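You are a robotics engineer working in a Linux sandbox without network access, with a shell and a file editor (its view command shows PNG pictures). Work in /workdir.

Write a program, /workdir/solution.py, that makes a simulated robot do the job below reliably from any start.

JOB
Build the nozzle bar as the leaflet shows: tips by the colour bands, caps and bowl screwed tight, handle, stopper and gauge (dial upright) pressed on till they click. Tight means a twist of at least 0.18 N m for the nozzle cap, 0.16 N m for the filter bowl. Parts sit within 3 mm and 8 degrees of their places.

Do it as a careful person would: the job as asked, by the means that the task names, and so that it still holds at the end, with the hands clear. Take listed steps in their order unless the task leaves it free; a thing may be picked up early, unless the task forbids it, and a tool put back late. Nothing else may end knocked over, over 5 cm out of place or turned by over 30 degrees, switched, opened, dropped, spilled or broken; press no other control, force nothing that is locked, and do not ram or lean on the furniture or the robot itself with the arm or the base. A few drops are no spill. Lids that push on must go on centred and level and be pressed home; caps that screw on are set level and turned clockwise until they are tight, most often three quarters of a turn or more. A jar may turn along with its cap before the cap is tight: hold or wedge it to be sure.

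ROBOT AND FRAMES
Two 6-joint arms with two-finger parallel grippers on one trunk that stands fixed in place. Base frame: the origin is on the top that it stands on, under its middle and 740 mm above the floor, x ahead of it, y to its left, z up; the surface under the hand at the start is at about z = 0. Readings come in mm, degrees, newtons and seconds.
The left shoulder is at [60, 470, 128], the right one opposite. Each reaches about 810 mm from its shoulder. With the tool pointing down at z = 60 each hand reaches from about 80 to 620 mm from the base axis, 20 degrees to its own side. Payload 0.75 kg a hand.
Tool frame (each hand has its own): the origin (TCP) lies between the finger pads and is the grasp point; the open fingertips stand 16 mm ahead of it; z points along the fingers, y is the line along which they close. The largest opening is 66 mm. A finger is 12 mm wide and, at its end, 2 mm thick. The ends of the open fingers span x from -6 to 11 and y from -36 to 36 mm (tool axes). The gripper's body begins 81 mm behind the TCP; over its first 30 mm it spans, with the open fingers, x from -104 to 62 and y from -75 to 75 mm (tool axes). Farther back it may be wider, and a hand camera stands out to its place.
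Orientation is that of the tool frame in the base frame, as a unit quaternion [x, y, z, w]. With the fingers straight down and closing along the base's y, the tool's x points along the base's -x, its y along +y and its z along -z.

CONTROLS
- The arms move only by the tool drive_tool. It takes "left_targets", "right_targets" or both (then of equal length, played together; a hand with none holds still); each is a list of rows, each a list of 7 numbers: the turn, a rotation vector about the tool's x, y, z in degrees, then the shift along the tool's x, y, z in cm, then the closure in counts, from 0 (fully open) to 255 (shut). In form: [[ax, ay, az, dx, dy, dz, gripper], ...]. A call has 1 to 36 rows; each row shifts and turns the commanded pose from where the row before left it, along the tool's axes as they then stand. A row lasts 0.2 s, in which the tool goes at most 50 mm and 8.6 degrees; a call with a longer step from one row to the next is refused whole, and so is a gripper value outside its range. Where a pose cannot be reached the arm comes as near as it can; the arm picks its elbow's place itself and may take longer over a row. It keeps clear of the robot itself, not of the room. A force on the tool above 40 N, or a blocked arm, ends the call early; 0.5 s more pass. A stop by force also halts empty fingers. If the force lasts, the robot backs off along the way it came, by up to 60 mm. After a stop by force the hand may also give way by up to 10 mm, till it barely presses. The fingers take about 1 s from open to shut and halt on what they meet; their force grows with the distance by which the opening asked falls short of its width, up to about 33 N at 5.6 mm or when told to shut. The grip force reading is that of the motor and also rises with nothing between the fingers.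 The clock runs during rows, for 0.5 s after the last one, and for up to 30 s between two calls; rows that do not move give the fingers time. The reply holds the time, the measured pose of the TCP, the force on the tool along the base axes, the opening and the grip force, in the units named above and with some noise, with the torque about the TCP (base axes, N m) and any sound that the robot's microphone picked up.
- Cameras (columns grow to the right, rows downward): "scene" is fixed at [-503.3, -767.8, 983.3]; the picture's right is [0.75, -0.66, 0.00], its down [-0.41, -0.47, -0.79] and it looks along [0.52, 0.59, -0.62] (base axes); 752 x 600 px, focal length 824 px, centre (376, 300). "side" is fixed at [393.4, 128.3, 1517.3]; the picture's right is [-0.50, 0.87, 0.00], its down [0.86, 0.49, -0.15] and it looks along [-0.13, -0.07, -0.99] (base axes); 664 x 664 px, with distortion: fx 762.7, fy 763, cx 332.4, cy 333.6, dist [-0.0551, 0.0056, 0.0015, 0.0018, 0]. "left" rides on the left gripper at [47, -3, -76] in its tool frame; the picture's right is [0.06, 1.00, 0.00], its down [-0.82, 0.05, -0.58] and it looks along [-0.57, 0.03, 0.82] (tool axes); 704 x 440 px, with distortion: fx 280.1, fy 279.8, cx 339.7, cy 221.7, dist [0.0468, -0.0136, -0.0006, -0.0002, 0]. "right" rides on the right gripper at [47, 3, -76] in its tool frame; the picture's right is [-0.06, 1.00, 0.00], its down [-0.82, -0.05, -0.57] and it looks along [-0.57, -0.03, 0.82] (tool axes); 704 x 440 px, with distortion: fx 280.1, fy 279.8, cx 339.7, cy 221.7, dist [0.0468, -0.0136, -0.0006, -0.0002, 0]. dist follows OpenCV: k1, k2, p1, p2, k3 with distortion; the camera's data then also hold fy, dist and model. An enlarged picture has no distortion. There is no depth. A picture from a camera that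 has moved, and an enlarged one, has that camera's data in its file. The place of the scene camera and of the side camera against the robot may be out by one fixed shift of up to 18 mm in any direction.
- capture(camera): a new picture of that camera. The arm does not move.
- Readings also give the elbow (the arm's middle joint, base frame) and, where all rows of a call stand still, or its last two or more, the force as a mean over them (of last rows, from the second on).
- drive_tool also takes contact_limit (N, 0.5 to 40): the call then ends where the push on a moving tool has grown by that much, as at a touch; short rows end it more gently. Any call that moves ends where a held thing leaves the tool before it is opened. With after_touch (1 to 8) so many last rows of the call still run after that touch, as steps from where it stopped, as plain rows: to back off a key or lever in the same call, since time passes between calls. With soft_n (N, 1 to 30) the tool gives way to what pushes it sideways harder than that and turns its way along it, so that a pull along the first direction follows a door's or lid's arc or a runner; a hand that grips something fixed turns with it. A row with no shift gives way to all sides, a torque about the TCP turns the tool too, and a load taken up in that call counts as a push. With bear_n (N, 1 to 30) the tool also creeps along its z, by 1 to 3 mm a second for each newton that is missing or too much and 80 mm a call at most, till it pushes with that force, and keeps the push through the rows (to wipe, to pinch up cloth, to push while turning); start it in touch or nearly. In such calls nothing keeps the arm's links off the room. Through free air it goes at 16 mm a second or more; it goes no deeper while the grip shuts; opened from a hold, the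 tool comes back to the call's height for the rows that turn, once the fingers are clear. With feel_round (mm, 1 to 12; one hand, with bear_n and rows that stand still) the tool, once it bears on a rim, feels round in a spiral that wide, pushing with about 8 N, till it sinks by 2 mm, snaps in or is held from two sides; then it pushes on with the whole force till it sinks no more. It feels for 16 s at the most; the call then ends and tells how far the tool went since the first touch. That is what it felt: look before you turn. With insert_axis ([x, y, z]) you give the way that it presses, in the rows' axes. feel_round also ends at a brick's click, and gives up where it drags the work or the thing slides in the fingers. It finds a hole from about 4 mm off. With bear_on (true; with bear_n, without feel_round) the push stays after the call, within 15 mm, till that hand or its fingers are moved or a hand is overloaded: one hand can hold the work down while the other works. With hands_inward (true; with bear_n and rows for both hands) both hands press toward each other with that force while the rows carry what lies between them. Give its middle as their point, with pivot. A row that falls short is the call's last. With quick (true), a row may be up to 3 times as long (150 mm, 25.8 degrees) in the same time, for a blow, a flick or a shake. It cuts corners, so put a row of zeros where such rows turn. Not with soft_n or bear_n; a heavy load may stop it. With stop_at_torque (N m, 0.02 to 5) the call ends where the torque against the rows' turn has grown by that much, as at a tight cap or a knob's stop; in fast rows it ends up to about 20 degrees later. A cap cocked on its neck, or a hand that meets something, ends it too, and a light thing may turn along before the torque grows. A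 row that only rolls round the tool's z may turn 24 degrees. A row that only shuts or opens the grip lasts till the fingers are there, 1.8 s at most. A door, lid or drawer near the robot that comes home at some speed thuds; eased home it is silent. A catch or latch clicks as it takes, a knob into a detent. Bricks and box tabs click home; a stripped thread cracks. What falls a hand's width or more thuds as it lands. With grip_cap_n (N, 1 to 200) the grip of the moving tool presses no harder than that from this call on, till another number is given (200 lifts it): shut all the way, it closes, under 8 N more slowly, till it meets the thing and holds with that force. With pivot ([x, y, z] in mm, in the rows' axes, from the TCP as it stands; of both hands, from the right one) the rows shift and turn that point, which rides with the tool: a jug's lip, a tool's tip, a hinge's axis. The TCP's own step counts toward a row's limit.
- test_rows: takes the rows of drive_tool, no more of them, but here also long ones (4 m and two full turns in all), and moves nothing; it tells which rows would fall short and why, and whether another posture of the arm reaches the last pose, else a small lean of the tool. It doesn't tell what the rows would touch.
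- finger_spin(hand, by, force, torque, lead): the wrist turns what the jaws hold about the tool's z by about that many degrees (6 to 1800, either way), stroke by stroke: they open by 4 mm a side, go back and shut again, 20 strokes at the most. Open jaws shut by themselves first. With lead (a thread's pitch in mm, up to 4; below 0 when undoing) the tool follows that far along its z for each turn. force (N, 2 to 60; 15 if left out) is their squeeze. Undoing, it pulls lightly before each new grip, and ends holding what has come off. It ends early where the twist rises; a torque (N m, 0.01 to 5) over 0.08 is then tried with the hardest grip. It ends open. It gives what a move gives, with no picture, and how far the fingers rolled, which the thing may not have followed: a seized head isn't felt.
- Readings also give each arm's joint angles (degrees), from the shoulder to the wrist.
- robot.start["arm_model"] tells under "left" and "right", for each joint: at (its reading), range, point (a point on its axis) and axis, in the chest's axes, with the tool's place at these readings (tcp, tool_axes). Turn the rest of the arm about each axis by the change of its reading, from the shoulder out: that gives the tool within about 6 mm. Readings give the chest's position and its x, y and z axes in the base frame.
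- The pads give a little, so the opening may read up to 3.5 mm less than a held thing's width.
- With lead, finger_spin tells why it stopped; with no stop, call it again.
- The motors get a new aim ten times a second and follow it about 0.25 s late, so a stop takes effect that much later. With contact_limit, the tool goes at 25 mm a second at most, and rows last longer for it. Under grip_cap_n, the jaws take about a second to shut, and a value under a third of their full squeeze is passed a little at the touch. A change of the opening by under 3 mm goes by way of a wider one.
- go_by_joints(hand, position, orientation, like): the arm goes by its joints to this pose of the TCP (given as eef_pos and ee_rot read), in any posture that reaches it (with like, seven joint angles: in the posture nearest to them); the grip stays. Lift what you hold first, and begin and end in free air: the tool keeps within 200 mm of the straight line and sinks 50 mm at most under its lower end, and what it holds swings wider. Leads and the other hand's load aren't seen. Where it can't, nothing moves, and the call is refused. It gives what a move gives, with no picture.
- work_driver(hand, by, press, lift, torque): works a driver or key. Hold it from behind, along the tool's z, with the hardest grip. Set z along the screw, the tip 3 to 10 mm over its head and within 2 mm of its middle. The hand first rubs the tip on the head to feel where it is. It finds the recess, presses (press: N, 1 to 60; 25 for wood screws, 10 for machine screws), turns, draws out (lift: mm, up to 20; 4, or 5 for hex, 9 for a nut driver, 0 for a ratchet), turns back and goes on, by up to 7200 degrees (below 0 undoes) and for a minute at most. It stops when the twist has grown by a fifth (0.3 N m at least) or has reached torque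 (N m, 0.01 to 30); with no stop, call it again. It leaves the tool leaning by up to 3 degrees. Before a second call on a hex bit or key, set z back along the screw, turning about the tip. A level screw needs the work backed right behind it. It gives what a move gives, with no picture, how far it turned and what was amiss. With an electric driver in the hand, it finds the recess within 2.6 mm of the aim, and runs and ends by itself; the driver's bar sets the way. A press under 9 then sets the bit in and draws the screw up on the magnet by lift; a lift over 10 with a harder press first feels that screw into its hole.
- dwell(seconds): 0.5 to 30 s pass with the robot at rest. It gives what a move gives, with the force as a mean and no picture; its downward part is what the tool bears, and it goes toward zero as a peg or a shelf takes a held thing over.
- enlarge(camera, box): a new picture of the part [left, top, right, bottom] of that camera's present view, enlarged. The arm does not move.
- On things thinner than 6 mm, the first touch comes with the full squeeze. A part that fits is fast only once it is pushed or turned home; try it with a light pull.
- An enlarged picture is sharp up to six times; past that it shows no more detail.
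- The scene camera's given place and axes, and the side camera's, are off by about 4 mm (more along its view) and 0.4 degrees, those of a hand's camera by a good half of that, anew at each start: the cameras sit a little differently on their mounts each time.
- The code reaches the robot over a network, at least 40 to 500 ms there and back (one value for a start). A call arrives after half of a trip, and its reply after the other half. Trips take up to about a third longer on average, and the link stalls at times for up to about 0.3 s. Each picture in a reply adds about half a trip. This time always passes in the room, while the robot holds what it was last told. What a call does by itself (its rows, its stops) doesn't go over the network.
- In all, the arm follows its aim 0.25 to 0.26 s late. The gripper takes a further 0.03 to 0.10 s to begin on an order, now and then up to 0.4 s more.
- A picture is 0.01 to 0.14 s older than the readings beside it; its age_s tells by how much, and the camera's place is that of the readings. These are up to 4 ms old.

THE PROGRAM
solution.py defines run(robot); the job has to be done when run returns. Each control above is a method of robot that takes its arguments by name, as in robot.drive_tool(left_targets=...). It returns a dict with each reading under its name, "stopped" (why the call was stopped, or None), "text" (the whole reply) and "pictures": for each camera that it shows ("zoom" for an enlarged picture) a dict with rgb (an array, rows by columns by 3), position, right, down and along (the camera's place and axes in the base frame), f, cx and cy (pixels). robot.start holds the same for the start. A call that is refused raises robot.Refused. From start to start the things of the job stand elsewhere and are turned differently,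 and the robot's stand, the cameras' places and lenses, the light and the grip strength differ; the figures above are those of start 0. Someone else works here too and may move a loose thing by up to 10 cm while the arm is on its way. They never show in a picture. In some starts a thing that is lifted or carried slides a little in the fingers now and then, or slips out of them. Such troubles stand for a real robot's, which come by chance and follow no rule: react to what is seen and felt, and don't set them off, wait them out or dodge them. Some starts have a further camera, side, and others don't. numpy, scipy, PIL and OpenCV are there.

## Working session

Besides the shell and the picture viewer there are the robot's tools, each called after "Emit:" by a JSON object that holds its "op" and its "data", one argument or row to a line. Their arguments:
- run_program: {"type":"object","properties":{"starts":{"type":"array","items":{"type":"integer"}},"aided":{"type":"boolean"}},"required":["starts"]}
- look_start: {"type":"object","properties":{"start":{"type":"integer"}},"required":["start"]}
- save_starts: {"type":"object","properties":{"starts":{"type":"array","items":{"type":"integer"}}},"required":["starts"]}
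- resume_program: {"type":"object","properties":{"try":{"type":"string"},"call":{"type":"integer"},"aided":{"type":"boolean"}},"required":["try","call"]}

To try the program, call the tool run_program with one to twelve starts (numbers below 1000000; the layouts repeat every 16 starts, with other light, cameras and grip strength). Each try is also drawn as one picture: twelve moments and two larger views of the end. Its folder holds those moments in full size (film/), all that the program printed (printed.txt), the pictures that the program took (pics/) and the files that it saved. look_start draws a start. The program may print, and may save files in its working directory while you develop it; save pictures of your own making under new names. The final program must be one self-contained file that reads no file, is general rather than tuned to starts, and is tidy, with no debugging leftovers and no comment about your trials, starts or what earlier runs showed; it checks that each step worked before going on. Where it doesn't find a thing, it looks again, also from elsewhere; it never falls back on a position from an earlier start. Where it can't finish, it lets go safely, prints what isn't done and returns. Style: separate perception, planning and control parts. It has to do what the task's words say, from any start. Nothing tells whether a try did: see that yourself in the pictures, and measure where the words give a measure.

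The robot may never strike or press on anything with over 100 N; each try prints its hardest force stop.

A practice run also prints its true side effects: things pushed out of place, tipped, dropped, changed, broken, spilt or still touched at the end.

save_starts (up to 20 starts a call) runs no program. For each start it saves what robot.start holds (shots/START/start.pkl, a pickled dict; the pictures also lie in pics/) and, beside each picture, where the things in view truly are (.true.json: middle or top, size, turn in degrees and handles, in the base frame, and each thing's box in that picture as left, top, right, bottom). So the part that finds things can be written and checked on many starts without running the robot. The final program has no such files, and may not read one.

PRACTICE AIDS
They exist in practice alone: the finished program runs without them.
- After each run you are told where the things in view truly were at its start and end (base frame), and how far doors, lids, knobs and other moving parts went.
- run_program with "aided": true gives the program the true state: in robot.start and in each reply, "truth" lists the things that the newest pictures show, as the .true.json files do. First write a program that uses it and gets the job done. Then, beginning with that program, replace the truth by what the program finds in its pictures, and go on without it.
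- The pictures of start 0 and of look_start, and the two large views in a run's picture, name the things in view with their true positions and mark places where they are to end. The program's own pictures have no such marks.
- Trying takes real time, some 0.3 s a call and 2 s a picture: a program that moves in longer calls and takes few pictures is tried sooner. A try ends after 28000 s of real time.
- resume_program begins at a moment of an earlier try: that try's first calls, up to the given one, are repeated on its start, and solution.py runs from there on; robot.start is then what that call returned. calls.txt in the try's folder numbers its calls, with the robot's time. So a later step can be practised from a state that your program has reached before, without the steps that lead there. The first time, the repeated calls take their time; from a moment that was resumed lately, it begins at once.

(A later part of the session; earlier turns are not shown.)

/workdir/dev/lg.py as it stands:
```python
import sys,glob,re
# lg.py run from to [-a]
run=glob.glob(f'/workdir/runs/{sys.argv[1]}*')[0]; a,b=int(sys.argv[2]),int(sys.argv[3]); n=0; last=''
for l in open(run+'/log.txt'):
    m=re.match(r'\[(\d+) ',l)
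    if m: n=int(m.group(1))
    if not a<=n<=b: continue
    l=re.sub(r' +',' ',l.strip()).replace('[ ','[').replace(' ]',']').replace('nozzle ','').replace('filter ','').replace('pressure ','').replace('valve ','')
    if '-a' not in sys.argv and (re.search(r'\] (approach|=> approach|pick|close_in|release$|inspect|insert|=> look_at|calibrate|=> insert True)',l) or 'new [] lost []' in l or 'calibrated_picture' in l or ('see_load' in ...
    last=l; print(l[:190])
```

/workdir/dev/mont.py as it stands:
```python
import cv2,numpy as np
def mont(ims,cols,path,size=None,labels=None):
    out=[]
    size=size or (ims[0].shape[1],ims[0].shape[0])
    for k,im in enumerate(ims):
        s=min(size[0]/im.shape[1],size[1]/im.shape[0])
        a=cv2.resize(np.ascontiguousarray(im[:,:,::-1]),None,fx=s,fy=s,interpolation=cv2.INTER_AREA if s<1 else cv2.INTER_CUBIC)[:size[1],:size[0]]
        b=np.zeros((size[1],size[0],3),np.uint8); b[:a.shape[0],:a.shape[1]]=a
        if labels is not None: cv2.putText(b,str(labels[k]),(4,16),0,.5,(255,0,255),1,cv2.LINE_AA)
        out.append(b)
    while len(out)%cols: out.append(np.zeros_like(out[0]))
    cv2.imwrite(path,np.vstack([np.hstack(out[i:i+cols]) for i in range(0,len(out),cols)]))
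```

```bash
cd /workdir; cat src/40_fit.py src/55_parts.py
```

```text
# ======================================================================================
# Perception: pictures, and fitting a model's edges to them
# ======================================================================================

def tone(rgb):
    """Logarithmic lightness and two colour shares; shade changes mainly the first."""
    red, green, blue = rgb[..., 0], rgb[..., 1], rgb[..., 2]
    top = np.maximum(np.maximum(red, green), np.maximum(blue, 0))
    light = np.log(0.5 * top + np.maximum(red + green + blue, 0) / 6 + 15)
    return np.stack([light, (red - green) / (top + 35), (blue - green) / (top + 35)], -1)


def likeness(seen, expected, light=0.45):
    """From 0 to 1: how well seen tones agree with expected ones."""
    off = seen - expected
    width = 0.07 + 0.13 * np.hypot(expected[..., 1], expected[..., 2]) + 0.08 * (expected[..., 0] < 4.3)
    miss = (off[..., 0] / light) ** 2 + (off[..., 1] ** 2 + off[..., 2] ** 2) / width ** 2
    return 1 / (1 + (miss / 4) ** 2)


def paint_map(tones, *paints):
    """How much each pixel looks like one of these paints, lit from above or from the side."""
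    return np.max([likeness(tones, tone(colour).astype(np.float32))
                   for paint in paints for colour in PALETTE[PAINT[paint]]], axis=0)


def table_colour(rgb, guess=None):
    """The table's colour in a picture: the commonest one that is near the guess."""
    pixels = cv2.resize(rgb, None, fx=0.2, fy=0.2, interpolation=cv2.INTER_AREA).reshape(-1, 3)
    tones = tone(pixels.astype(float))
    colour = TABLE_COLOUR if guess is None else guess
    for width in (0.15, 0.08, 0.05) if guess is None else (0.05,):
        alike = (np.linalg.norm(tones[:, 1:] - tone(colour)[1:], axis=1) < width) & (tones[:, 0] > 4.4)
        if alike.mean() > 0.03:
            lit = tones[:, 0] >= np.quantile(tones[alike, 0], 0.3)
            colour = np.median(pixels[alike & lit], axis=0)
    return colour


class View:
    """A picture without distortion, balanced on the table's colour, with the camera's pose in the
    world and the solids that ride in front of its lens."""

    def __init__(self, picture, table=None):
        rgb = picture["rgb"]
        self.size = np.array(rgb.shape[1::-1])
        self.focal = np.array([picture["f"], picture.get("fy", picture["f"])], float)
        self.centre = np.array([picture["cx"], picture["cy"]], float) - 0.5
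        self.table = table_colour(rgb, table)
        if np.any(picture.get("dist", 0)):
            K = np.array([[self.focal[0], 0, self.centre[0]], [0, self.focal[1], self.centre[1]], [0, 0, 1]])
            zoom = 1 + max(picture["dist"][0], 0)
            self.focal *= zoom
            maps = cv2.initUndistortRectifyMap(K, np.array(picture["dist"], float), None, K * (zoom, zoom, 1),
                                               rgb.shape[1::-1], cv2.CV_32FC1)
            rgb = cv2.remap(rgb, *maps, cv2.INTER_CUBIC, borderMode=cv2.BORDER_REPLICATE)
        gain = (TABLE_COLOUR / self.table).astype(np.float32)
        self.rgb = cv2.GaussianBlur(rgb * gain, (0, 0), 0.6)
        axes = np.array([picture["right"], picture["down"], picture["along"]], float).T
        self.camera = frame(picture["position"], Rotation.from_matrix(axes).as_matrix())
        self.riders = []

    @property
    def eye(self):
        return self.camera[:3, 3]

    def local(self, points):
        return (np.asarray(points, float) - self.eye) @ self.camera[:3, :3]

    def pixels(self, points):
        """Where points of the world appear."""
        local = self.local(points)
        return local[..., :2] / np.maximum(local[..., 2:], 1) * self.focal + self.centre

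    def scale(self, points):
        """Pixels for a millimetre at these points."""
        return self.focal[0] / np.maximum(self.local(points)[..., 2], 20)

    def rays(self, pixels):
        flat = (np.asarray(pixels, float) - self.centre) / self.focal
        return unit(np.concatenate([flat, np.ones_like(flat[..., :1])], -1)) @ self.camera[:3, :3].T

    def ground(self, pixel, height):
        """The point at this height that appears at the pixel."""
        ray = self.rays(pixel)
        return self.eye + ray * (height - self.eye[2]) / min(ray[2], -0.05)

    def cast(self, scene, rays):
        return cast(scene + [(solid, self.camera @ T) for solid, T in self.riders], self.eye, rays)

    def holds(self, pixels, margin=3):
        return ((pixels >= margin) & (pixels <= self.size - 1 - margin)).all(-1)

    def colours(self, pixels):
        """The colours at a grid of pixels."""
        return cv2.remap(self.rgb, pixels.astype(np.float32), None, cv2.INTER_LINEAR,
                         borderMode=cv2.BORDER_REPLICATE)


def expected_tone(paint, normal):
    lit = np.clip(normal[:, 2:], -0.3, 1)
    return tone(PALETTE[paint, 0] * lit + PALETTE[paint, 1] * (1 - lit))


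class Outline:
    """The edges of a model that other solids don't hide in a view: points in the model's axes,
    directions across the edges in the picture, and for both sides the tone expected and whether
    it is the model's own. Distances across the edges count in grains: so many pixels as the model
    may be out by."""

    def __init__(self, view, solids, pose, others, density, slack):
        self.view = view
        own = placed(solids, pose)
        scene = own + others
        points, directions = [], []
        for solid, T in own:
            spacing = max(density / view.scale(carry(T, solid.middle)), 0.7)
            p, d = solid.edges(carry(inverse(T), view.eye), spacing)
            points.append(carry(T, p))
            directions.append(d @ T[:3, :3].T)
        points, directions = np.vstack(points), np.vstack(directions)
        pixels = view.pixels(points)
        across = unit(view.pixels(points + 0.01 * directions) - pixels)[:, ::-1] * (1, -1)
        keep = view.holds(pixels) & (view.local(points)[:, 2] > 20)
        sight = points[keep] - view.eye
        keep[keep] = view.cast(scene, unit(sight))[0] > np.linalg.norm(sight, axis=1) - 1.0
        points, pixels, across = points[keep], pixels[keep], across[keep]

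        def beside(offset):
            _, normal, paint, which = view.cast(scene, view.rays(pixels + offset * across))
            return expected_tone(paint, normal), (which >= 0) & (which < len(own))

        tones, is_own = (np.stack(pair, 1) for pair in zip(beside(-1.3), beside(1.3)))
        hair = 0.1 * view.scale(points)[:, None]
        keep = np.linalg.norm(beside(-hair)[0] - beside(hair)[0], axis=1) > 0.1
        keep &= (np.linalg.norm(tones[:, 0] - tones[:, 1], axis=1) > 0.12) & is_own.any(1)
        self.points, self.across = carry(inverse(pose), points[keep]), across[keep]
        self.tones, self.own = tones[keep], is_own[keep]
        self.grain = max(1.0, slack * np.median(view.scale(points))) if len(points) else 1.0
        self.spots = self.weights = None

    def places(self, pose):
        return (self.view.pixels(carry(pose, self.points)) * self.across).sum(1) / self.grain

    def slopes(self, pose):
        """How each point moves across its edge with a small change of the pose."""
        p = self.view.local(carry(pose, self.points))
        pull = self.across * self.view.focal / p[:, 2:] / self.grain
        force = np.c_[pull, -(pull * p[:, :2]).sum(1) / p[:, 2]] @ self.view.camera[:3, :3].T @ pose[:3, :3]
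        return np.c_[force, np.cross(self.points, force)]

    def find_edges(self, pose, reach, choices=5):
        """Notes, for each point, the likeliest edges in the picture within reach."""
        steps = int(reach * self.grain) + 4
        offsets = np.arange(-steps, steps + 1)
        grid = self.view.pixels(carry(pose, self.points))[:, None] + offsets[:, None] * self.across[:, None]
        along = self.across[:, None, ::-1] * (1, -1)
        strip = sum(self.view.colours(grid + way * along) for way in (-1, 0, 1)) / 3
        slope = np.linalg.norm(strip[:, 4:-2] - strip[:, 2:-4], axis=2)
        before, at, after = slope[:, :-2], slope[:, 1:-1], slope[:, 2:]
        tones = tone(strip)
        inner, outer = tones[:, 2:-6], tones[:, 6:-2]
        weight = ((at > before) & (at >= after)) * at ** 2 / (at ** 2 + 8 ** 2) * self.view.holds(grid[:, 4:-4])
        for side, seen in enumerate((inner, outer)):
            floor = np.where(self.own[:, side], 0.03, 0.3)[:, None]
            weight = weight * (floor + (1 - floor) * likeness(seen, self.tones[:, side, None]))
        scale = (0.6, 1, 1)
        step, due = (inner - outer) * scale, (self.tones[:, 0] - self.tones[:, 1]) * scale
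        agreement = np.clip((unit(step) * unit(due)[:, None]).sum(2), 0, 1)
        size = np.linalg.norm(step, axis=2) / np.linalg.norm(due, axis=1)[:, None]
        weight = weight * (0.1 + 0.9 * agreement ** 2) * np.minimum(size / 0.4, 1) ** 2
        best = np.argsort(-weight, axis=1)[:, :choices]
        fine = np.clip((after - before) / (2 * np.maximum(2 * at - before - after, 1e-6)), -0.5, 0.5)
        self.spots = np.take_along_axis(offsets[4:-4] + fine, best, 1) / self.grain + self.places(pose)[:, None]
        self.weights = np.take_along_axis(weight, best, 1)

    def gaps(self, pose):
        return self.spots - self.places(pose)[:, None]

    def support(self, gaps, width):
        """How well edges in the picture back each point; gaps lead from points to edges."""
        return (self.weights * np.exp(-0.5 * (gaps / width) ** 2)).max(-1)

    def likeliest_change(self, pose, covariance, tries=600):
        """Of many changes drawn from the covariance, the one that the edges back best, and how coarse it is."""
        slopes = self.slopes(pose)
        values, vectors = np.linalg.eigh(covariance)
        root = vectors * np.sqrt(np.maximum(values, 0))
        motion = slopes @ root
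        strengths, modes = np.linalg.eigh(motion.T @ motion / len(motion))
        strengths = np.sqrt(np.maximum(strengths, 0))
        width = max(1.5, 0.2 * strengths[-1], 0.5 * strengths[-4])
        draws = np.random.default_rng(0).normal(size=(tries, 6)) * (strengths > 0.7 * width) * 1.2
        draws[0] = 0
        changes = draws @ (root @ modes).T
        gaps = self.gaps(pose).astype(np.float32) - (changes @ slopes.T).astype(np.float32)[..., None]
        total = self.support(gaps, width).mean(1) - 0.004 * (draws ** 2).sum(1)
        return changes[total.argmax()], width


@dataclass
class Fit:
    """A model's pose in the world, what the picture alone tells about small changes of it, and
    the share of its outline that the picture backs."""
    pose: np.ndarray
    information: np.ndarray
    score: float = 0.0
    outline: Outline = None

    @property
    def covariance(self):
        return np.linalg.inv(self.information + np.linalg.inv(spread(100, 30)))

    @property
    def count(self):
        return len(self.outline.points) if self.outline else 0


def fit(view, solids, guess, covariance, others=(), passes=3, density=5, slack=0.2):
    """Fits a model's edges to a view; the covariance is that of changes to the guessed pose."""
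    prior = np.linalg.inv(covariance)
    pose, width, result = guess, 2.0, Fit(guess, np.zeros((6, 6)))
    for number in range(passes):
        line = Outline(view, solids, pose, list(others), density * (1.6 if number == 0 else 1), slack)
        if len(line.points) < 6:
            break
        if number == 0:
            slopes = line.slopes(pose)
            sway = np.sqrt(np.quantile(((slopes @ covariance) * slopes).sum(1), 0.8))
            line.find_edges(pose, np.clip(2.5 * sway, 4, 70))
            jump, width = line.likeliest_change(pose, covariance)
            pose = pose @ nudge(jump)
        else:
            line.find_edges(pose, 2.5 * width + 2)
        for sigma in np.geomspace(width, max(0.3 * width, 0.9), 6):
            gaps, slopes = line.gaps(pose), line.slopes(pose) / sigma
            belief = line.weights * np.exp(-0.5 * (gaps / sigma) ** 2)
            belief /= belief.sum(1, keepdims=True) + 0.2
            information = slopes.T @ (slopes * belief.sum(1)[:, None]) / 4
            pull = slopes.T @ (belief * gaps).sum(1) / sigma / 4 - prior @ change(guess, pose)
            pose = pose @ nudge(np.linalg.solve(information + prior, pull))
        width = max(0.5 * width, 1.5)
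        result = Fit(pose, information, float(line.support(line.gaps(pose), 1.3).mean()), line)
    return result


# ======================================================================================
# Perception: the loose parts
# ======================================================================================

SPOTTED_PAINTS = sorted({kind.paint for kind in KINDS})


def blobs(view, known):
    """Patches of a part's paint and size that the known solids don't explain: kinds and pixel."""
    stride = 2 if view.size[0] > 500 else 1
    tones = tone(view.rgb[::stride, ::stride])
    maps = np.array([paint_map(tones, paint) for paint in (*SPOTTED_PAINTS, "table", "grey")])
    labels = np.where(maps.max(0) > 0.4, maps.argmax(0), -1)
    pixels = np.stack(np.meshgrid(*(np.arange(0, size, 2 * stride) for size in view.size)), -1)
    _, _, behind, which = (a.reshape(*pixels.shape[:2], -1)[..., 0]
                           for a in view.cast(known, view.rays(pixels).reshape(-1, 3)))
    on_rack = np.isin(which, [number for number, (solid, _) in enumerate(known) if solid in RACK])
    for number, paint in enumerate(SPOTTED_PAINTS):
        hidden = (which >= 0) & ~(on_rack & (behind != PAINT[paint]))
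        hidden = cv2.resize(cv2.dilate(np.uint8(hidden), np.ones((3, 3))), labels.shape[::-1],
                            interpolation=cv2.INTER_NEAREST)
        mask = cv2.morphologyEx(np.uint8((labels == number) & (hidden == 0)), cv2.MORPH_CLOSE, np.ones((3, 3)))
        _, _, stats, middles = cv2.connectedComponentsWithStats(mask)
        kinds = [kind for kind in KINDS if kind.paint == paint]
        for count, pixel in zip(stats[1:, cv2.CC_STAT_AREA], middles[1:] * stride):
            point = view.ground(pixel, 15)
            area = count * (stride / view.scale(point)) ** 2
            on_table = TABLE_XS[0] < point[0] < TABLE_XS[1] and TABLE_YS[0] < point[1] < TABLE_YS[1]
            if (on_table and view.scale(point) > 0.5 and count > 5
                    and 0.1 * kinds[0].width ** 2 < area < 7 * max(kind.reach for kind in kinds) ** 2):
                yield kinds, pixel


class Patch:
    """A square of a view about a point: for each paint, how much better than the known solids it
    explains each cell."""
    CELLS = 24

    def __init__(self, view, point, half, known):
        self.view, self.step = view, half / self.CELLS * view.scale(point)
        offsets = np.arange(-self.CELLS, self.CELLS + 1) * self.step
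        pixels = view.pixels(point) + np.stack(np.meshgrid(offsets, offsets), -1)
        self.rays, self.shape = view.rays(pixels).reshape(-1, 3), pixels.shape[:2]
        depth, _, behind, _ = view.cast(known, self.rays)
        tones = tone(view.colours(pixels))
        like = np.array([paint_map(tones, paint) for paint in PAINTS], np.float32)
        self.clear = view.holds(pixels) & (depth.reshape(self.shape) > np.linalg.norm(point - view.eye) - 8)
        self.gains = (like - np.take_along_axis(like, behind.reshape(1, *self.shape), 0)) * self.clear
        self.bare = like[PAINT["table"]]

    def paints(self, part):
        _, _, paint, which = cast(part.solids, self.view.eye, self.rays)
        return np.where(which >= 0, paint, -1).reshape(self.shape)

    def gain(self, part):
        """By how many cells a part explains the patch better, and that as a share of its own cells."""
        paints = self.paints(part)
        cells = paints >= 0
        gain = np.take_along_axis(self.gains, paints[None], 0)[0][cells].sum()
        return gain, gain / max((cells & self.clear).sum(), 0.6 * cells.sum(), 1)

    def spill(self, part):
        """The share of the cells round a part that show its paint too."""
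        cells = np.uint8(self.paints(part) >= 0)
        width = 1 + 2 * int(np.ceil(2 / self.step))
        inner, outer = (cv2.dilate(cells, np.ones((size, size))) for size in (width, width + 4))
        ring = (outer > inner) & self.clear
        return (self.gains[PAINT[part.kind.paint]][ring] > 0.3).sum() / (ring.sum() + 1)

    def slide(self, part, reach):
        """Slides a part along the table to where it explains the patch best; tells its gain there."""
        paints = self.paints(part)
        total = sum(cv2.filter2D(self.gains[paint], -1, np.float32(paints == paint), borderType=cv2.BORDER_CONSTANT)
                    for paint in np.unique(paints[paints >= 0])) + np.zeros(self.shape)
        offsets = np.stack(np.meshgrid(*[np.arange(-self.CELLS, self.CELLS + 1)] * 2), -1) * self.step
        total[np.linalg.norm(offsets, axis=2) > reach * self.view.scale(part.middle)] = -np.inf
        best = np.unravel_index(total.argmax(), self.shape)
        middle = self.view.ground(self.view.pixels(part.middle) + offsets[best], part.middle[2])
        part.pose = frame(middle - part.middle) @ part.pose
        return total[best]


def resting_poses(kind):
    for tilt_deg in kind.tilts:
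        count = 1 if tilt_deg % 180 == 0 else 16
        turns = np.arange(12) * np.pi / 12 if kind is HANDLE and count == 1 else np.arange(count) * 2 * np.pi / count
        yield from (kind.resting(tilt_deg, turn) for turn in turns)


def stands(part):
    return tilt(part.pose) < 12 * DEG


def refit(view, part, others, shift=2.5):
    """Fits a resting part's edges; one that doesn't stand may lean on something."""
    level = abs(part.pose[2, 2]) > np.cos(12 * DEG)
    covariance = (spread_at(part.pose, frame(part.middle), (shift, shift, 2), (0.8, 0.8, 3 * shift)) if level
                  else spread_at(part.pose, frame(part.middle), (shift, shift, 2.5), (5, 5, 3 * shift)))
    return fit(view, part.kind.solids, part.pose, covariance, others, slack=part.kind.slack)


def recognise(view, pixel, kinds, known, rack, choices):
    """The part, of one of these kinds and resting in any way, that a view shows near a pixel."""
    reach = max(kind.reach for kind in kinds)
    patch = Patch(view, view.ground(pixel, 15), 2 * reach + 8, known)

    def beside_rack(point):
        return RACK[0].distance(carry(inverse(rack), [(*point[:2], 5)]))[0]

    guesses = []
    for kind in kinds:
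        for pose in resting_poses(kind):
            for floor in (0, kind.pocket if pose[2, 2] > 0.9 else RACK_TOP):
                height = carry(pose, kind.middle)[2] + floor
                point = view.ground(pixel, height)
                if floor == 0 or beside_rack(point) < reach:
                    part = Part(kind, frame((*point[:2], floor)) @ pose, np.linalg.norm(point - view.eye))
                    gain = patch.slide(part, reach + 6)
                    if (beside_rack(part.middle) < -2) == (floor > 0):
                        guesses.append((gain * (1.1 if stands(part) else 1), part))
    guesses.sort(key=lambda guess: -guess[0])
    tried, best = [], (0, None)
    for gain, part in guesses:
        alike = any(other.kind is part.kind and angle_between(other.pose[:3, 2], part.pose[:3, 2]) < 40 * DEG
                    for other in tried)
        if alike or len(tried) == choices or gain <= max(0.6 * guesses[0][0], 0):
            continue
        tried.append(part)
        found = refit(view, part, known)
        part.pose = found.pose
        gain, share = patch.gain(part)
        merit = gain / guesses[0][0] + found.score + 0.2 * stands(part)
        if share > 0.2 and found.score > 0.27 and found.count >= 20 and patch.spill(part) < 0.2 and merit > best[0]:
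            best = (merit, part)
    return best[1]


def pocket_is_filled(view, rack, known):
    """Whether the stopper, which is as white as the rack, covers its pocket; None if that isn't seen."""
    middle = rack @ frame((0, STOPPER_POCKET_Y, RACK_TOP))
    hole, rim = carry(middle, grid((-3, 0, 3), (-3, 0, 3), [0])), carry(middle, grid((-18, 18), (-15, 0, 15), [0]))
    pixels = view.pixels(hole)
    depths = view.cast(known, view.rays(pixels))[0] - np.linalg.norm(hole - view.eye, axis=1)
    if not view.holds(pixels, 15).all() or depths.min() < -3 or view.scale(hole[0]) < 0.75:
        return None
    inside, outside = (tone(view.colours(view.pixels(points)[None]))[0] for points in (hole, rim))
    if np.abs(inside[:, 1:]).max() > 0.2:
        return None
    return bool(np.quantile(inside[:, 0], 0.2) > np.quantile(outside[:, 0], 0.7) - 0.45)


def is_gone(view, part, known):
    """Whether a view shows bare table where a part should be."""
    if not view.holds(view.pixels(part.middle), 20) or view.scale(part.middle) < 0.6:
        return False
    patch = Patch(view, part.middle, part.kind.reach + 4, known)
    cells = patch.paints(part) >= 0
    return bool((patch.clear & cells).sum() > 0.8 * cells.sum() and np.quantile(patch.bare[cells], 0.1) > 0.6)


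def dial_turn(view, pose):
    """How far about the gauge's axis the top of the dial's print lies from the pose's x, if it is legible."""
    angles = np.arange(360) * DEG
    if angle_between(pose[:3, 2], view.eye - carry(pose, GAUGE.height * EZ)) > 70 * DEG:
        return None

    def ring(radii):
        points = np.stack([np.outer(radii, np.cos(angles)), np.outer(radii, np.sin(angles)),
                           np.full((len(radii), 360), GAUGE.height)], -1)
        return tone(view.colours(view.pixels(carry(pose, points)))).mean(0)

    def smooth(values, width):
        return cv2.GaussianBlur(np.tile(values, 3)[None], (0, 0), width)[0, 360:720]

    redness = smooth(ring(np.linspace(4, 8.5, 8))[:, 1], 4)
    if redness.max() - np.median(redness) < 0.08:
        return None
    turn = angles[redness.argmax()] - 135 * DEG
    light = ring(np.linspace(16.3, 18.2, 4))[:, 0]
    ticks = ((smooth(light, 6) - light) * np.exp(16j * angles)).sum()
    return turn + np.clip(wrap(np.angle(ticks) / 16 - turn, 22.5 * DEG), -6 * DEG, 6 * DEG)


def read_dial(view, part):
    """Turns a gauge's pose about its axis so that its x points to the top of the dial's print."""
    turn = dial_turn(view, part.pose) if part.kind is GAUGE else None
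    if turn is not None:
        part.pose, part.dial_read = part.pose @ frame(R=rot(EZ * turn)), True


def is_turned_right(part, bar):
    """Whether a gauge's print is upright from the bar's front, or a handle's wings lie along the bar."""
    turns = part.kind.turns
    return not turns or abs(wrap(heading((inverse(bar) @ part.pose)[:3, 0]), 2 * np.pi / turns)) < 4 * DEG
```

```bash
cd /workdir; python3 dev/lg.py 017_start5 756 816; echo; cat dev/x_rows.py; cat runs/018_start0/log.txt | cut -c1-200 | head -60
```

```text
[756 1926] spin F [1. 0.1 -1.2] z 107.4 open 65.5 the twist at the wrist rose to the torque asked for 334.00
[758 1928] fit 531_inspect score 0.37 n 291 chg [0.6 -0.9 0.3 -0.1 -0.1 0.]
[758 1928] fit 532_inspect score 0.25 n 299 chg [-0.1 0.8 0.8 0.3 -0.1 0.]
[758 1928] fit 533_inspect score 0.28 n 249 chg [-2.2 -4.8 -1.2 -5.3 2.6 0.]
[758 1928] ==== ADVANCE handle setbacks 0
[758 1928] choose_grasp G(right lean45 w22 o37 c7.3)
[759 1935] move right [375.4 -356.1 53.8] t135.0 y-64.5 None
[763 1942] examine 535 handle@[357.7 -316.1 1.5] t1.0 y36.8 moved [0.8 -1.6 0.9]
[763 1942] choose_grasp G(right lean39 w22 o37 c5.7)
[766 1947] fit 536_pinpoint score 0.54 n 211 chg [0. -1. -0.2 -0. 0. -0.1]
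[766 1947] settle miss [-0.6 1.1 -1.7] F [2.8 -0.5 -1.1]
[768 1950] settle miss [0.1 -0.2 -0.5] F [-0.5 -0.8 3.3]
[769 1951] grip F [0.1 -0.7 5.5] z 21.1 open 20.3
[769 1951] => close_in handle@[358.3 -316.8 1.3] t1.0 y36.7
[771 1953] fit 537_see_load score 0.40 n 205 chg [0.2 0.3 0.4 -0.2 -0.9 0.7]
[771 1953] choose_placing P(True [360. 170. 67.] t0.0 y0.0 c2.8)
[771 1953] move right [358.8 163.9 115.9] t140.7 y-103.6 handle@[7.5 -0.2 18.9] t140.7 y-100.6
[773 1959] fit 539_see_load score 0.42 n 209 chg [0. -0. -0.1 -0.1 -0.1 0.1]
[773 1959] fit 541_sight_socket score 0.24 n 346 chg [-0.6 1.6 -0.7 0.1 0.1 0.1]
[778 1965] settle miss [0.3 -0.6 2.1] F [2.4 3.4 1.]
[779 1965] fit 542_see_load score 0.43 n 205 chg [-0. -0.2 0.1 -0.1 -0. -0.1]
[779 1965] fit 544_sight_socket score 0.24 n 296 chg [-1.9 1.2 0. 0. -0.3 -0.2]
[784 1970] settle miss [1.8 -0.8 -10.8] F [-2.2 -3.6 -0.5]
[788 1979] => release handle@[358.4 174.2 74.7] t2.0 y-0.3
[789 1979] fit 545_inspect score 0.29 n 219 chg [-0.2 1. 0.3 -0. -0.2 0.1]
[789 1979] fit 546_inspect score 0.00 n 188 chg [0. -0. -0. 0. 0. 0.2]
[789 1979] fit 547_inspect score 0.00 n 191 chg [-0. 0. -0.4 0.2 0. -0.7]
handle: the handle isn't in its socket
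[789 1979] recover handle
[790 1981] look_at [357.4 -318.1 0.] 170
[790 1981] move right [346.1 -337.6 170.] t180.0 y-120.0 None
[793 1987] ==== ADVANCE handle setbacks 1
[793 1987] look_at [330. -200. 0.] 200 None
[793 1987] move right [330. -230. 200.] t180.0 y-90.0 None
[795 1990] stock 551 0.5s 15 new ['handle@[303.3 232.1 10.7] t91.6 y-48.7'] lost []
[795 1990] choose_grasp G(left lean54 w55 o66 c9.3) (1.5s)
[796 1996] move left [259.9 218.5 60.] t141.8 y-154.0 None
[800 2001] examine 553 None moved None
handle: the handle isn't where it was
[800 2001] recover handle
[801 2005] look_at [295.9 229. 0.] 170
[801 2005] move left [295.9 206.5 170.] t180.0 y-90.0 None
[803 2009] stock 555 0.5s 15 new ['handle@[289.1 223.9 10.5] t86.9 y6.3'] lost []
[803 2009] ==== ADVANCE handle setbacks 2
[803 2009] choose_grasp G(left lean105 w55 o66 c12.4) (3.0s)
[803 2009] move left [281.3 221.7 70.1] t162.0 y-157.1 None
[806 2016] examine 557 handle@[306. 230.4 10.3] t90.0 y-67.9 moved [-0.5 -0.5 1.2]
[806 2016] choose_grasp None
handle: no way to grip the handle
[806 2016] recover handle
[807 2020] look_at [296.5 227. 0.] 170
[807 2020] move left [277. 215.7 170.] t180.0 y-150.0 None
[809 2022] stock 559 0.4s 15 new ['handle@[304.2 231.4 9.8] t90.8 y-45.6'] lost []
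[809 2022] ==== ADVANCE handle setbacks 3
[809 2022] choose_grasp G(left lean46 w55 o66 c8.6) (1.4s)
[809 2022] move left [256.9 212. 54.6] t135.0 y-153.8 None
[812 2028] examine 561 None moved None
handle: the handle isn't where it was
[812 2028] recover handle
[813 2031] look_at [296.9 228.1 0.] 170
[813 2031] move left [296.9 205.6 170.] t180.0 y-90.0 None
[815 2035] ==== ADVANCE handle setbacks 4
[815 2035] look_at [330. 200. 0.] 200 None
[815 2035] move left [330. 170. 200.] t180.0 y-90.0 None

def run(robot):
    DEV.spy = robot; arm = Arm(robot, 'left'); arm.swing_to(parking(arm))
    for x, y in ((219, 457), (200, 457), (240, 457), (92, 333), (6, 192), (60, 110), (110, 0)):
        out = []
        for turn in range(0, 360, 45):
            goal = frame((x, y, 24), rot(EZ * turn * DEG) @ np.diag([-1, 1, -1]))
            if not within_range(arm.angles_for(goal)): out.append('-'); continue
            rows, T = [], arm.tool
            for P in (lifted(goal, 100), goal):
                d = change(T, P); rows.append([*map(float, d[3:] / DEG), *map(float, d[:3] / 10), 0]); T = P
            r = robot.test_rows(left_targets=rows); out.append('%d: %s' % (turn, r['text'][:230]))
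        print(' ', x, y, *out, sep='\n  ')
    print(' ', r.keys(), {k: v for k, v in r.items() if k != 'text'})
 
  219
  457
  0: every row is in reach
  45: left hand would fall short: row 2 (row 2: the arm would meet the robot's body; short by 32.0 mm and 0.0 degrees; no clear posture reaches the last pose from here; it does with the tool turned by
  90: left hand would fall short: row 2 (row 2: the arm would meet the robot's body; short by 36.0 mm and 0.0 degrees; no clear posture reaches the last pose from here; it does with the tool turned by
  135: left hand would fall short: row 2 (row 2: the arm would meet the robot's body; short by 27.0 mm and 0.0 degrees; no clear posture reaches the last pose from here; it does with the tool turned b
  -
  225: left hand would fall short: row 2 (row 2: the arm would meet the robot's body; short by 34.0 mm and 0.0 degrees; no clear posture reaches the last pose from here; it does with the tool turned b
  270: left hand would fall short: row 2 (row 2: the arm would meet the robot's body; short by 36.0 mm and 0.0 degrees; no clear posture reaches the last pose from here; it does with the tool turned b
  315: left hand would fall short: row 2 (row 2: the arm would meet the robot's body; short by 26.0 mm and 0.0 degrees; no clear posture reaches the last pose from here; it does with the tool turned b
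 
  200
  457
  0: every row is in reach
  45: left hand would fall short: row 2 (row 2: the arm would meet the robot's body; short by 71.0 mm and 0.0 degrees; no clear posture reaches the last pose from here)
  90: left hand would fall short: row 2 (row 2: the arm would meet the robot's body; short by 76.0 mm and 0.0 degrees; no clear posture reaches the last pose from here)
  135: left hand would fall short: row 2 (row 2: the arm would meet the robot's body; short by 61.0 mm and 0.0 degrees; no clear posture reaches the last pose from here; it does with the tool turned b
  -
  225: left hand would fall short: row 2 (row 2: the arm would meet the robot's body; short by 66.0 mm and 0.0 degrees; no clear posture reaches the last pose from here; it does with the tool turned b
  270: left hand would fall short: row 2 (row 2: the arm would meet the robot's body; short by 76.0 mm and 0.0 degrees; no clear posture reaches the last pose from here)
  315: left hand would fall short: row 2 (row 2: the arm would meet the robot's body; short by 69.0 mm and 0.0 degrees; no clear posture reaches the last pose from here)
 
  240
  457
  0: every row is in reach
  45: every row is in reach
  90: every row is in reach
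  135: every row is in reach
  -
  225: every row is in reach
  270: every row is in reach
  315: every row is in reach
 
  92
  333
  0: left hand would fall short: row 2 (row 2: the arm would meet the robot's body; short by 70.0 mm and 0.0 degrees; no clear posture reaches the last pose from here; it does with the tool turned by 
  45: left hand would fall short: row 2 (row 2: the arm would meet the robot's body; short by 70.0 mm and 0.0 degrees; no clear posture reaches the last pose from here; it does with the tool turned by
  90: left hand would fall short: row 2 (row 2: the arm would meet the robot's body; short by 16.0 mm and 0.0 degrees; no clear posture reaches the last pose from here; it does with the tool turned by
  135: left hand would fall short: row 1, 2 (row 1: joint 6 at its end (1 is at the shoulder); short by 43.0 mm and 22.0 degrees; no clear posture reaches the last pose from here; it does with the too
  180: left hand would fall short: row 2 (row 2: the arm would meet the robot's body; short by 65.0 mm and 0.0 degrees; no clear posture reaches the last pose from here; it does with the tool turned b
  225: left hand would fall short: row 2 (row 2: the arm would meet the robot's body; short by 73.0 mm and 0.0 degrees; no clear posture reaches the last pose from here; it does with the tool turned b
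  270: left hand would fall short: row 2 (row 2: the arm would meet the robot's body; short by 21.0 mm and 0.0 degrees; no clear posture reaches the last pose from here; it does with the tool turned b
  315: left hand would fall short: row 2 (row 2: the arm would meet the robot's body; short by 50.0 mm and 0.0 degrees; no clear posture reaches the last pose from here; it does with the tool turned b
 
  6
  192
  0: every row is in reach
  45: every row is in reach
  90: left hand would fall short: row 1, 2 (row 1: joint 6 at its end (1 is at the shoulder); short by 45.0 mm and 10.0 degrees; another posture of the arm reaches the last pose)
  135: left hand would fall short: row 1, 2 (row 1: joint 6 at its end (1 is at the shoulder); short by 122.0 mm and 41.0 degrees; another posture of the arm reaches the last pose)
  180: every row is in reach
  225: every row is in reach
  270: every row is in reach
  315: every row is in reach
 
  60
  110
  0: every row is in reach
  45: every row is in reach
```

```bash
cd /workdir; cat src/50_survey.py; cat dev/spy.py; cat dev/ed.py; cat dev/sheet.py; ls runs | tail -12
```

```text
# ======================================================================================
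# Perception: finding the fixed things
# ======================================================================================

TABLE_XS, TABLE_YS = (-60, 860), (-760, 760)
BAND_COLOURS = tuple(TIPS)


def best_placement(views, probes, headings, step):
    """The level pose at which a model's probes best match the views; a probe is (points, paints, weight)."""
    margin = 400
    xs, ys = (np.arange(low - margin, high + margin, step) for low, high in (TABLE_XS, TABLE_YS))
    ground = np.stack([*np.meshgrid(xs, ys, indexing="ij"), np.zeros((len(xs), len(ys)))], -1)
    inner, layers = margin // step, []
    for points, paints, weight in probes:
        for height in np.unique(points[:, 2]):
            layer = 0
            for view in views:
                pixels = view.pixels(ground + height * EZ)
                layer = layer + paint_map(tone(view.colours(pixels)), *paints) * view.holds(pixels)
            layers.append((cv2.blur(layer, (2, 2)) * weight / len(points), points[points[:, 2] == height]))
    best = (-np.inf, None)
    for turn in headings:
        total = 0
        for layer, points in layers:
            for dx, dy in np.rint((points @ rot(EZ * turn).T)[:, :2] / step).astype(int) + inner:
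                total = total + layer[dx:dx + len(xs) - 2 * inner, dy:dy + len(ys) - 2 * inner]
        i, j = np.unravel_index(total.argmax(), total.shape)
        if total[i, j] > best[0]:
            best = (total[i, j], frame((xs[i + inner], ys[j + inner], 0), rot(EZ * turn)))
    return best[1]


def grid(xs, ys, zs):
    return np.array(list(itertools.product(xs, ys, zs)), float)


def spot_bar(views):
    between = (-210, -140, -70, 0, 70, 140, 205)
    probes = [(grid((-13, 13), NECK_YS, [BAR_TOP]), BAND_COLOURS, 1.0),
              (grid([0], between, [BAR_TOP]), ["grey"], 1.0),
              (grid([0], between, [BAR_TOP]), BAND_COLOURS, -1.0),
              (grid((-8, 8), [STOPPER_Y], [PORT_TOP]), ["red"], 0.3),
              (grid([0], (285, 298), [40]), ["brass"], 0.3)]
    return best_placement(views, probes, np.arange(-180, 180, 1.5) * DEG, 5)


def spot_rack(views):
    along = np.linspace(-1, 1, 12) * (RACK_HALF[1] - 8)
    probes = [(grid((-13, 13), along, [RACK_TOP]), ["white"], 1.0),
              (grid((-45, 45), along, [RACK_TOP]), ["white"], -1.0),
              (grid([0], np.array([-1, 1]) * (RACK_HALF[1] + 18), [RACK_TOP]), ["white"], -0.2)]
    return best_placement(views, probes, np.arange(-90, 90, 1.5) * DEG, 5)


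def spot_leaflet(views):
    def on_sheet(ys, ups):
        return np.round([up * LEAFLET_UP + y * EY for y in ys for up in ups], 1)

    half, length = LEAFLET_HALF, LEAFLET_LENGTH
    across, upward = np.linspace(15 - half, half - 15, 5), np.linspace(15, length - 15, 4)
    probes = [(on_sheet(across, upward), ["white"], 2.0),
              (on_sheet((-half - 15, half + 15), upward), ["white"], -0.5),
              (on_sheet(across, (-15, length + 15)), ["white"], -0.5)]
    return best_placement(views, probes, np.arange(-60, 61, 3) * DEG, 8)


def fit_level(views, solids, pose, shift, turn_deg, others):
    """Fits a thing that stands level on the table to several views."""
    free = [0, 1, 5]
    for share in (1, 0.3):
        covariance = spread((shift * share, shift * share, 1.5), (0.3, 0.3, turn_deg * share))
        information, pull = np.linalg.inv(covariance), np.zeros(6)
        for view in views:
            found = fit(view, solids, pose, covariance, others)
            if found.score > 0.3:
                weight = np.linalg.inv(found.covariance + spread(1, 0.2))
                information, pull = information + weight, pull + weight @ change(pose, found.pose)
        x, y, turn = np.linalg.solve(information[np.ix_(free, free)], pull[free])
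        pose = pose @ frame((x, y, 0), rot(EZ * turn))
    return pose


def band_colours(views, bar):
    """The colour of the band at each neck, from the points of it that nothing hides."""
    scene, colours = placed(bar_solids(["grey"] * len(NECK_YS)), bar), []
    for y in NECK_YS:
        points = carry(bar, grid((-12, -8, 8, 12), (y - 11, y + 11), [BAR_TOP]))
        votes = np.zeros(len(BAND_COLOURS))
        for view in views:
            pixels, sights = view.pixels(points), points - view.eye
            clear = view.holds(pixels) & (view.cast(scene, unit(sights))[0] > np.linalg.norm(sights, axis=1) - 3)
            tones = tone(view.colours(pixels[None]))[0]
            votes += [paint_map(tones, colour) @ (clear * view.scale(points)) for colour in BAND_COLOURS]
        colours.append(BAND_COLOURS[votes.argmax()])
    return colours
import time,sys,os,collections,traceback
class Spy:
    def __init__(s,robot): s.__dict__.update(robot=robot,start=robot.start,Refused=robot.Refused,calls=0,spent=collections.defaultdict(lambda:[0,0.,0.]),clock=robot.start.get('time_s',0))
    def __getattr__(s,name):
        if name.startswith('__'): raise AttributeError(name)
        def call(**kw):
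            t=time.time(); s.calls+=1; r=getattr(s.robot,name)(**kw); e=s.spent[name]; e[0]+=1; e[1]+=time.time()-t
            if 'time_s' in r: e[2]+=r['time_s']-s.clock; s.clock=r['time_s']
            return r
        return call
def run(mod,robot):
    out=sys.stdout; sys.stdout=open('log.txt','w',buffering=1); s=Spy(robot); t=time.time(); c=time.process_time(); tail=''
    try: tail=mod.run(s) or ''
    except Exception: tail=traceback.format_exc(limit=-3); traceback.print_exc(file=sys.stdout)
    sys.stdout=out
    print(time.strftime('%H:%M:%S',time.gmtime(t)),'real %.0f cpu %.0f'%(time.time()-t,time.process_time()-c),{k:'%d %.0fs sim %.0f'%tuple(v) for k,v in s.spent.items()},tail)
def sub(p,a,b,n=1):
    import glob
    p=glob.glob('/workdir/src/'+p+'*')[0]; s=open(p).read(); assert a in s,(p,a); open(p,'w').write(s.replace(a,b,n))
def between(p,a,b,new):
    import glob
    p=glob.glob('/workdir/src/'+p+'*')[0]; s=open(p).read(); i=s.index(a); j=s.index(b,i+1) if b else len(s); open(p,'w').write(s[:i]+new+s[j:])
import sys,glob,cv2,os
sys.path.insert(0,'/workdir/dev')
from mont import mont
# sheet.py run cols pattern-or-numbers...
run=glob.glob(f'/workdir/runs/{sys.argv[1]}*')[0]; cols=int(sys.argv[2]); fs=[]
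for p in sys.argv[3:]:
    fs+=sorted(glob.glob(f'{run}/o*_{int(p):03d}_*.jpg' if p.isdigit() else f'{run}/o*{p}*.jpg'))
w=min(704,2000//cols)
mont([cv2.imread(f)[:,:,::-1] for f in fs],cols,'/workdir/pics/s.png',(w,int(w*440/704)))
print(len(fs))
015_start0
015_start9
016_start11
016_start12
016_start13
016_start14
016_start5
016_start6
017_start0
017_start5
018_start0
019_start5
```

```bash
cd /workdir; python3 dev/sheet.py 017_start5 3 536 537 539 541 542 544 545 546 551; sed -n 60,100p runs/018_start0/log.txt | cut -c1-160; sed -n 775,792p runs/017_start5/calls.txt | cut -c1-260
```

```text
9
  45: every row is in reach
  -
  135: left hand would fall short: row 1, 2 (row 1: joint 6 at its end (1 is at the shoulder); short by 116.0 mm and 37.0 degrees; another posture of the arm re
  180: every row is in reach
  225: every row is in reach
  270: every row is in reach
  315: every row is in reach
 
  110
  0
  0: every row is in reach
  45: every row is in reach
  -
  135: left hand would fall short: row 1, 2 (row 1: joint 6 at its end (1 is at the shoulder); short by 127.0 mm and 35.0 degrees; another posture of the arm re
  180: left hand would fall short: row 2 (row 2: the arm would meet the robot's body; short by 25.0 mm and 0.0 degrees; no clear posture reaches the last pose f
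  225: every row is in reach
  270: every row is in reach
  315: every row is in reach
  dict_keys(['stopped', 'text', 'every row is in reach', 'pictures']) {'stopped': None, 'every row is in reach': '', 'pictures': {}}
775 1961.5 s drive_tool
776 1962.6 s drive_tool
777 1963.7 s drive_tool
778 1964.7 s drive_tool
779 1964.8 s enlarge
780 1966.2 s drive_tool
781 1967.2 s drive_tool
782 1968.3 s drive_tool
783 1969.3 s drive_tool
784 1970.5 s drive_tool
785 1973.0 s drive_tool
786 1974.8 s drive_tool
787 1976.7 s drive_tool
788 1978.8 s drive_tool
789 1978.9 s enlarge
790 1981.3 s drive_tool
791 1985.3 s drive_tool
792 1986.6 s drive_tool
```

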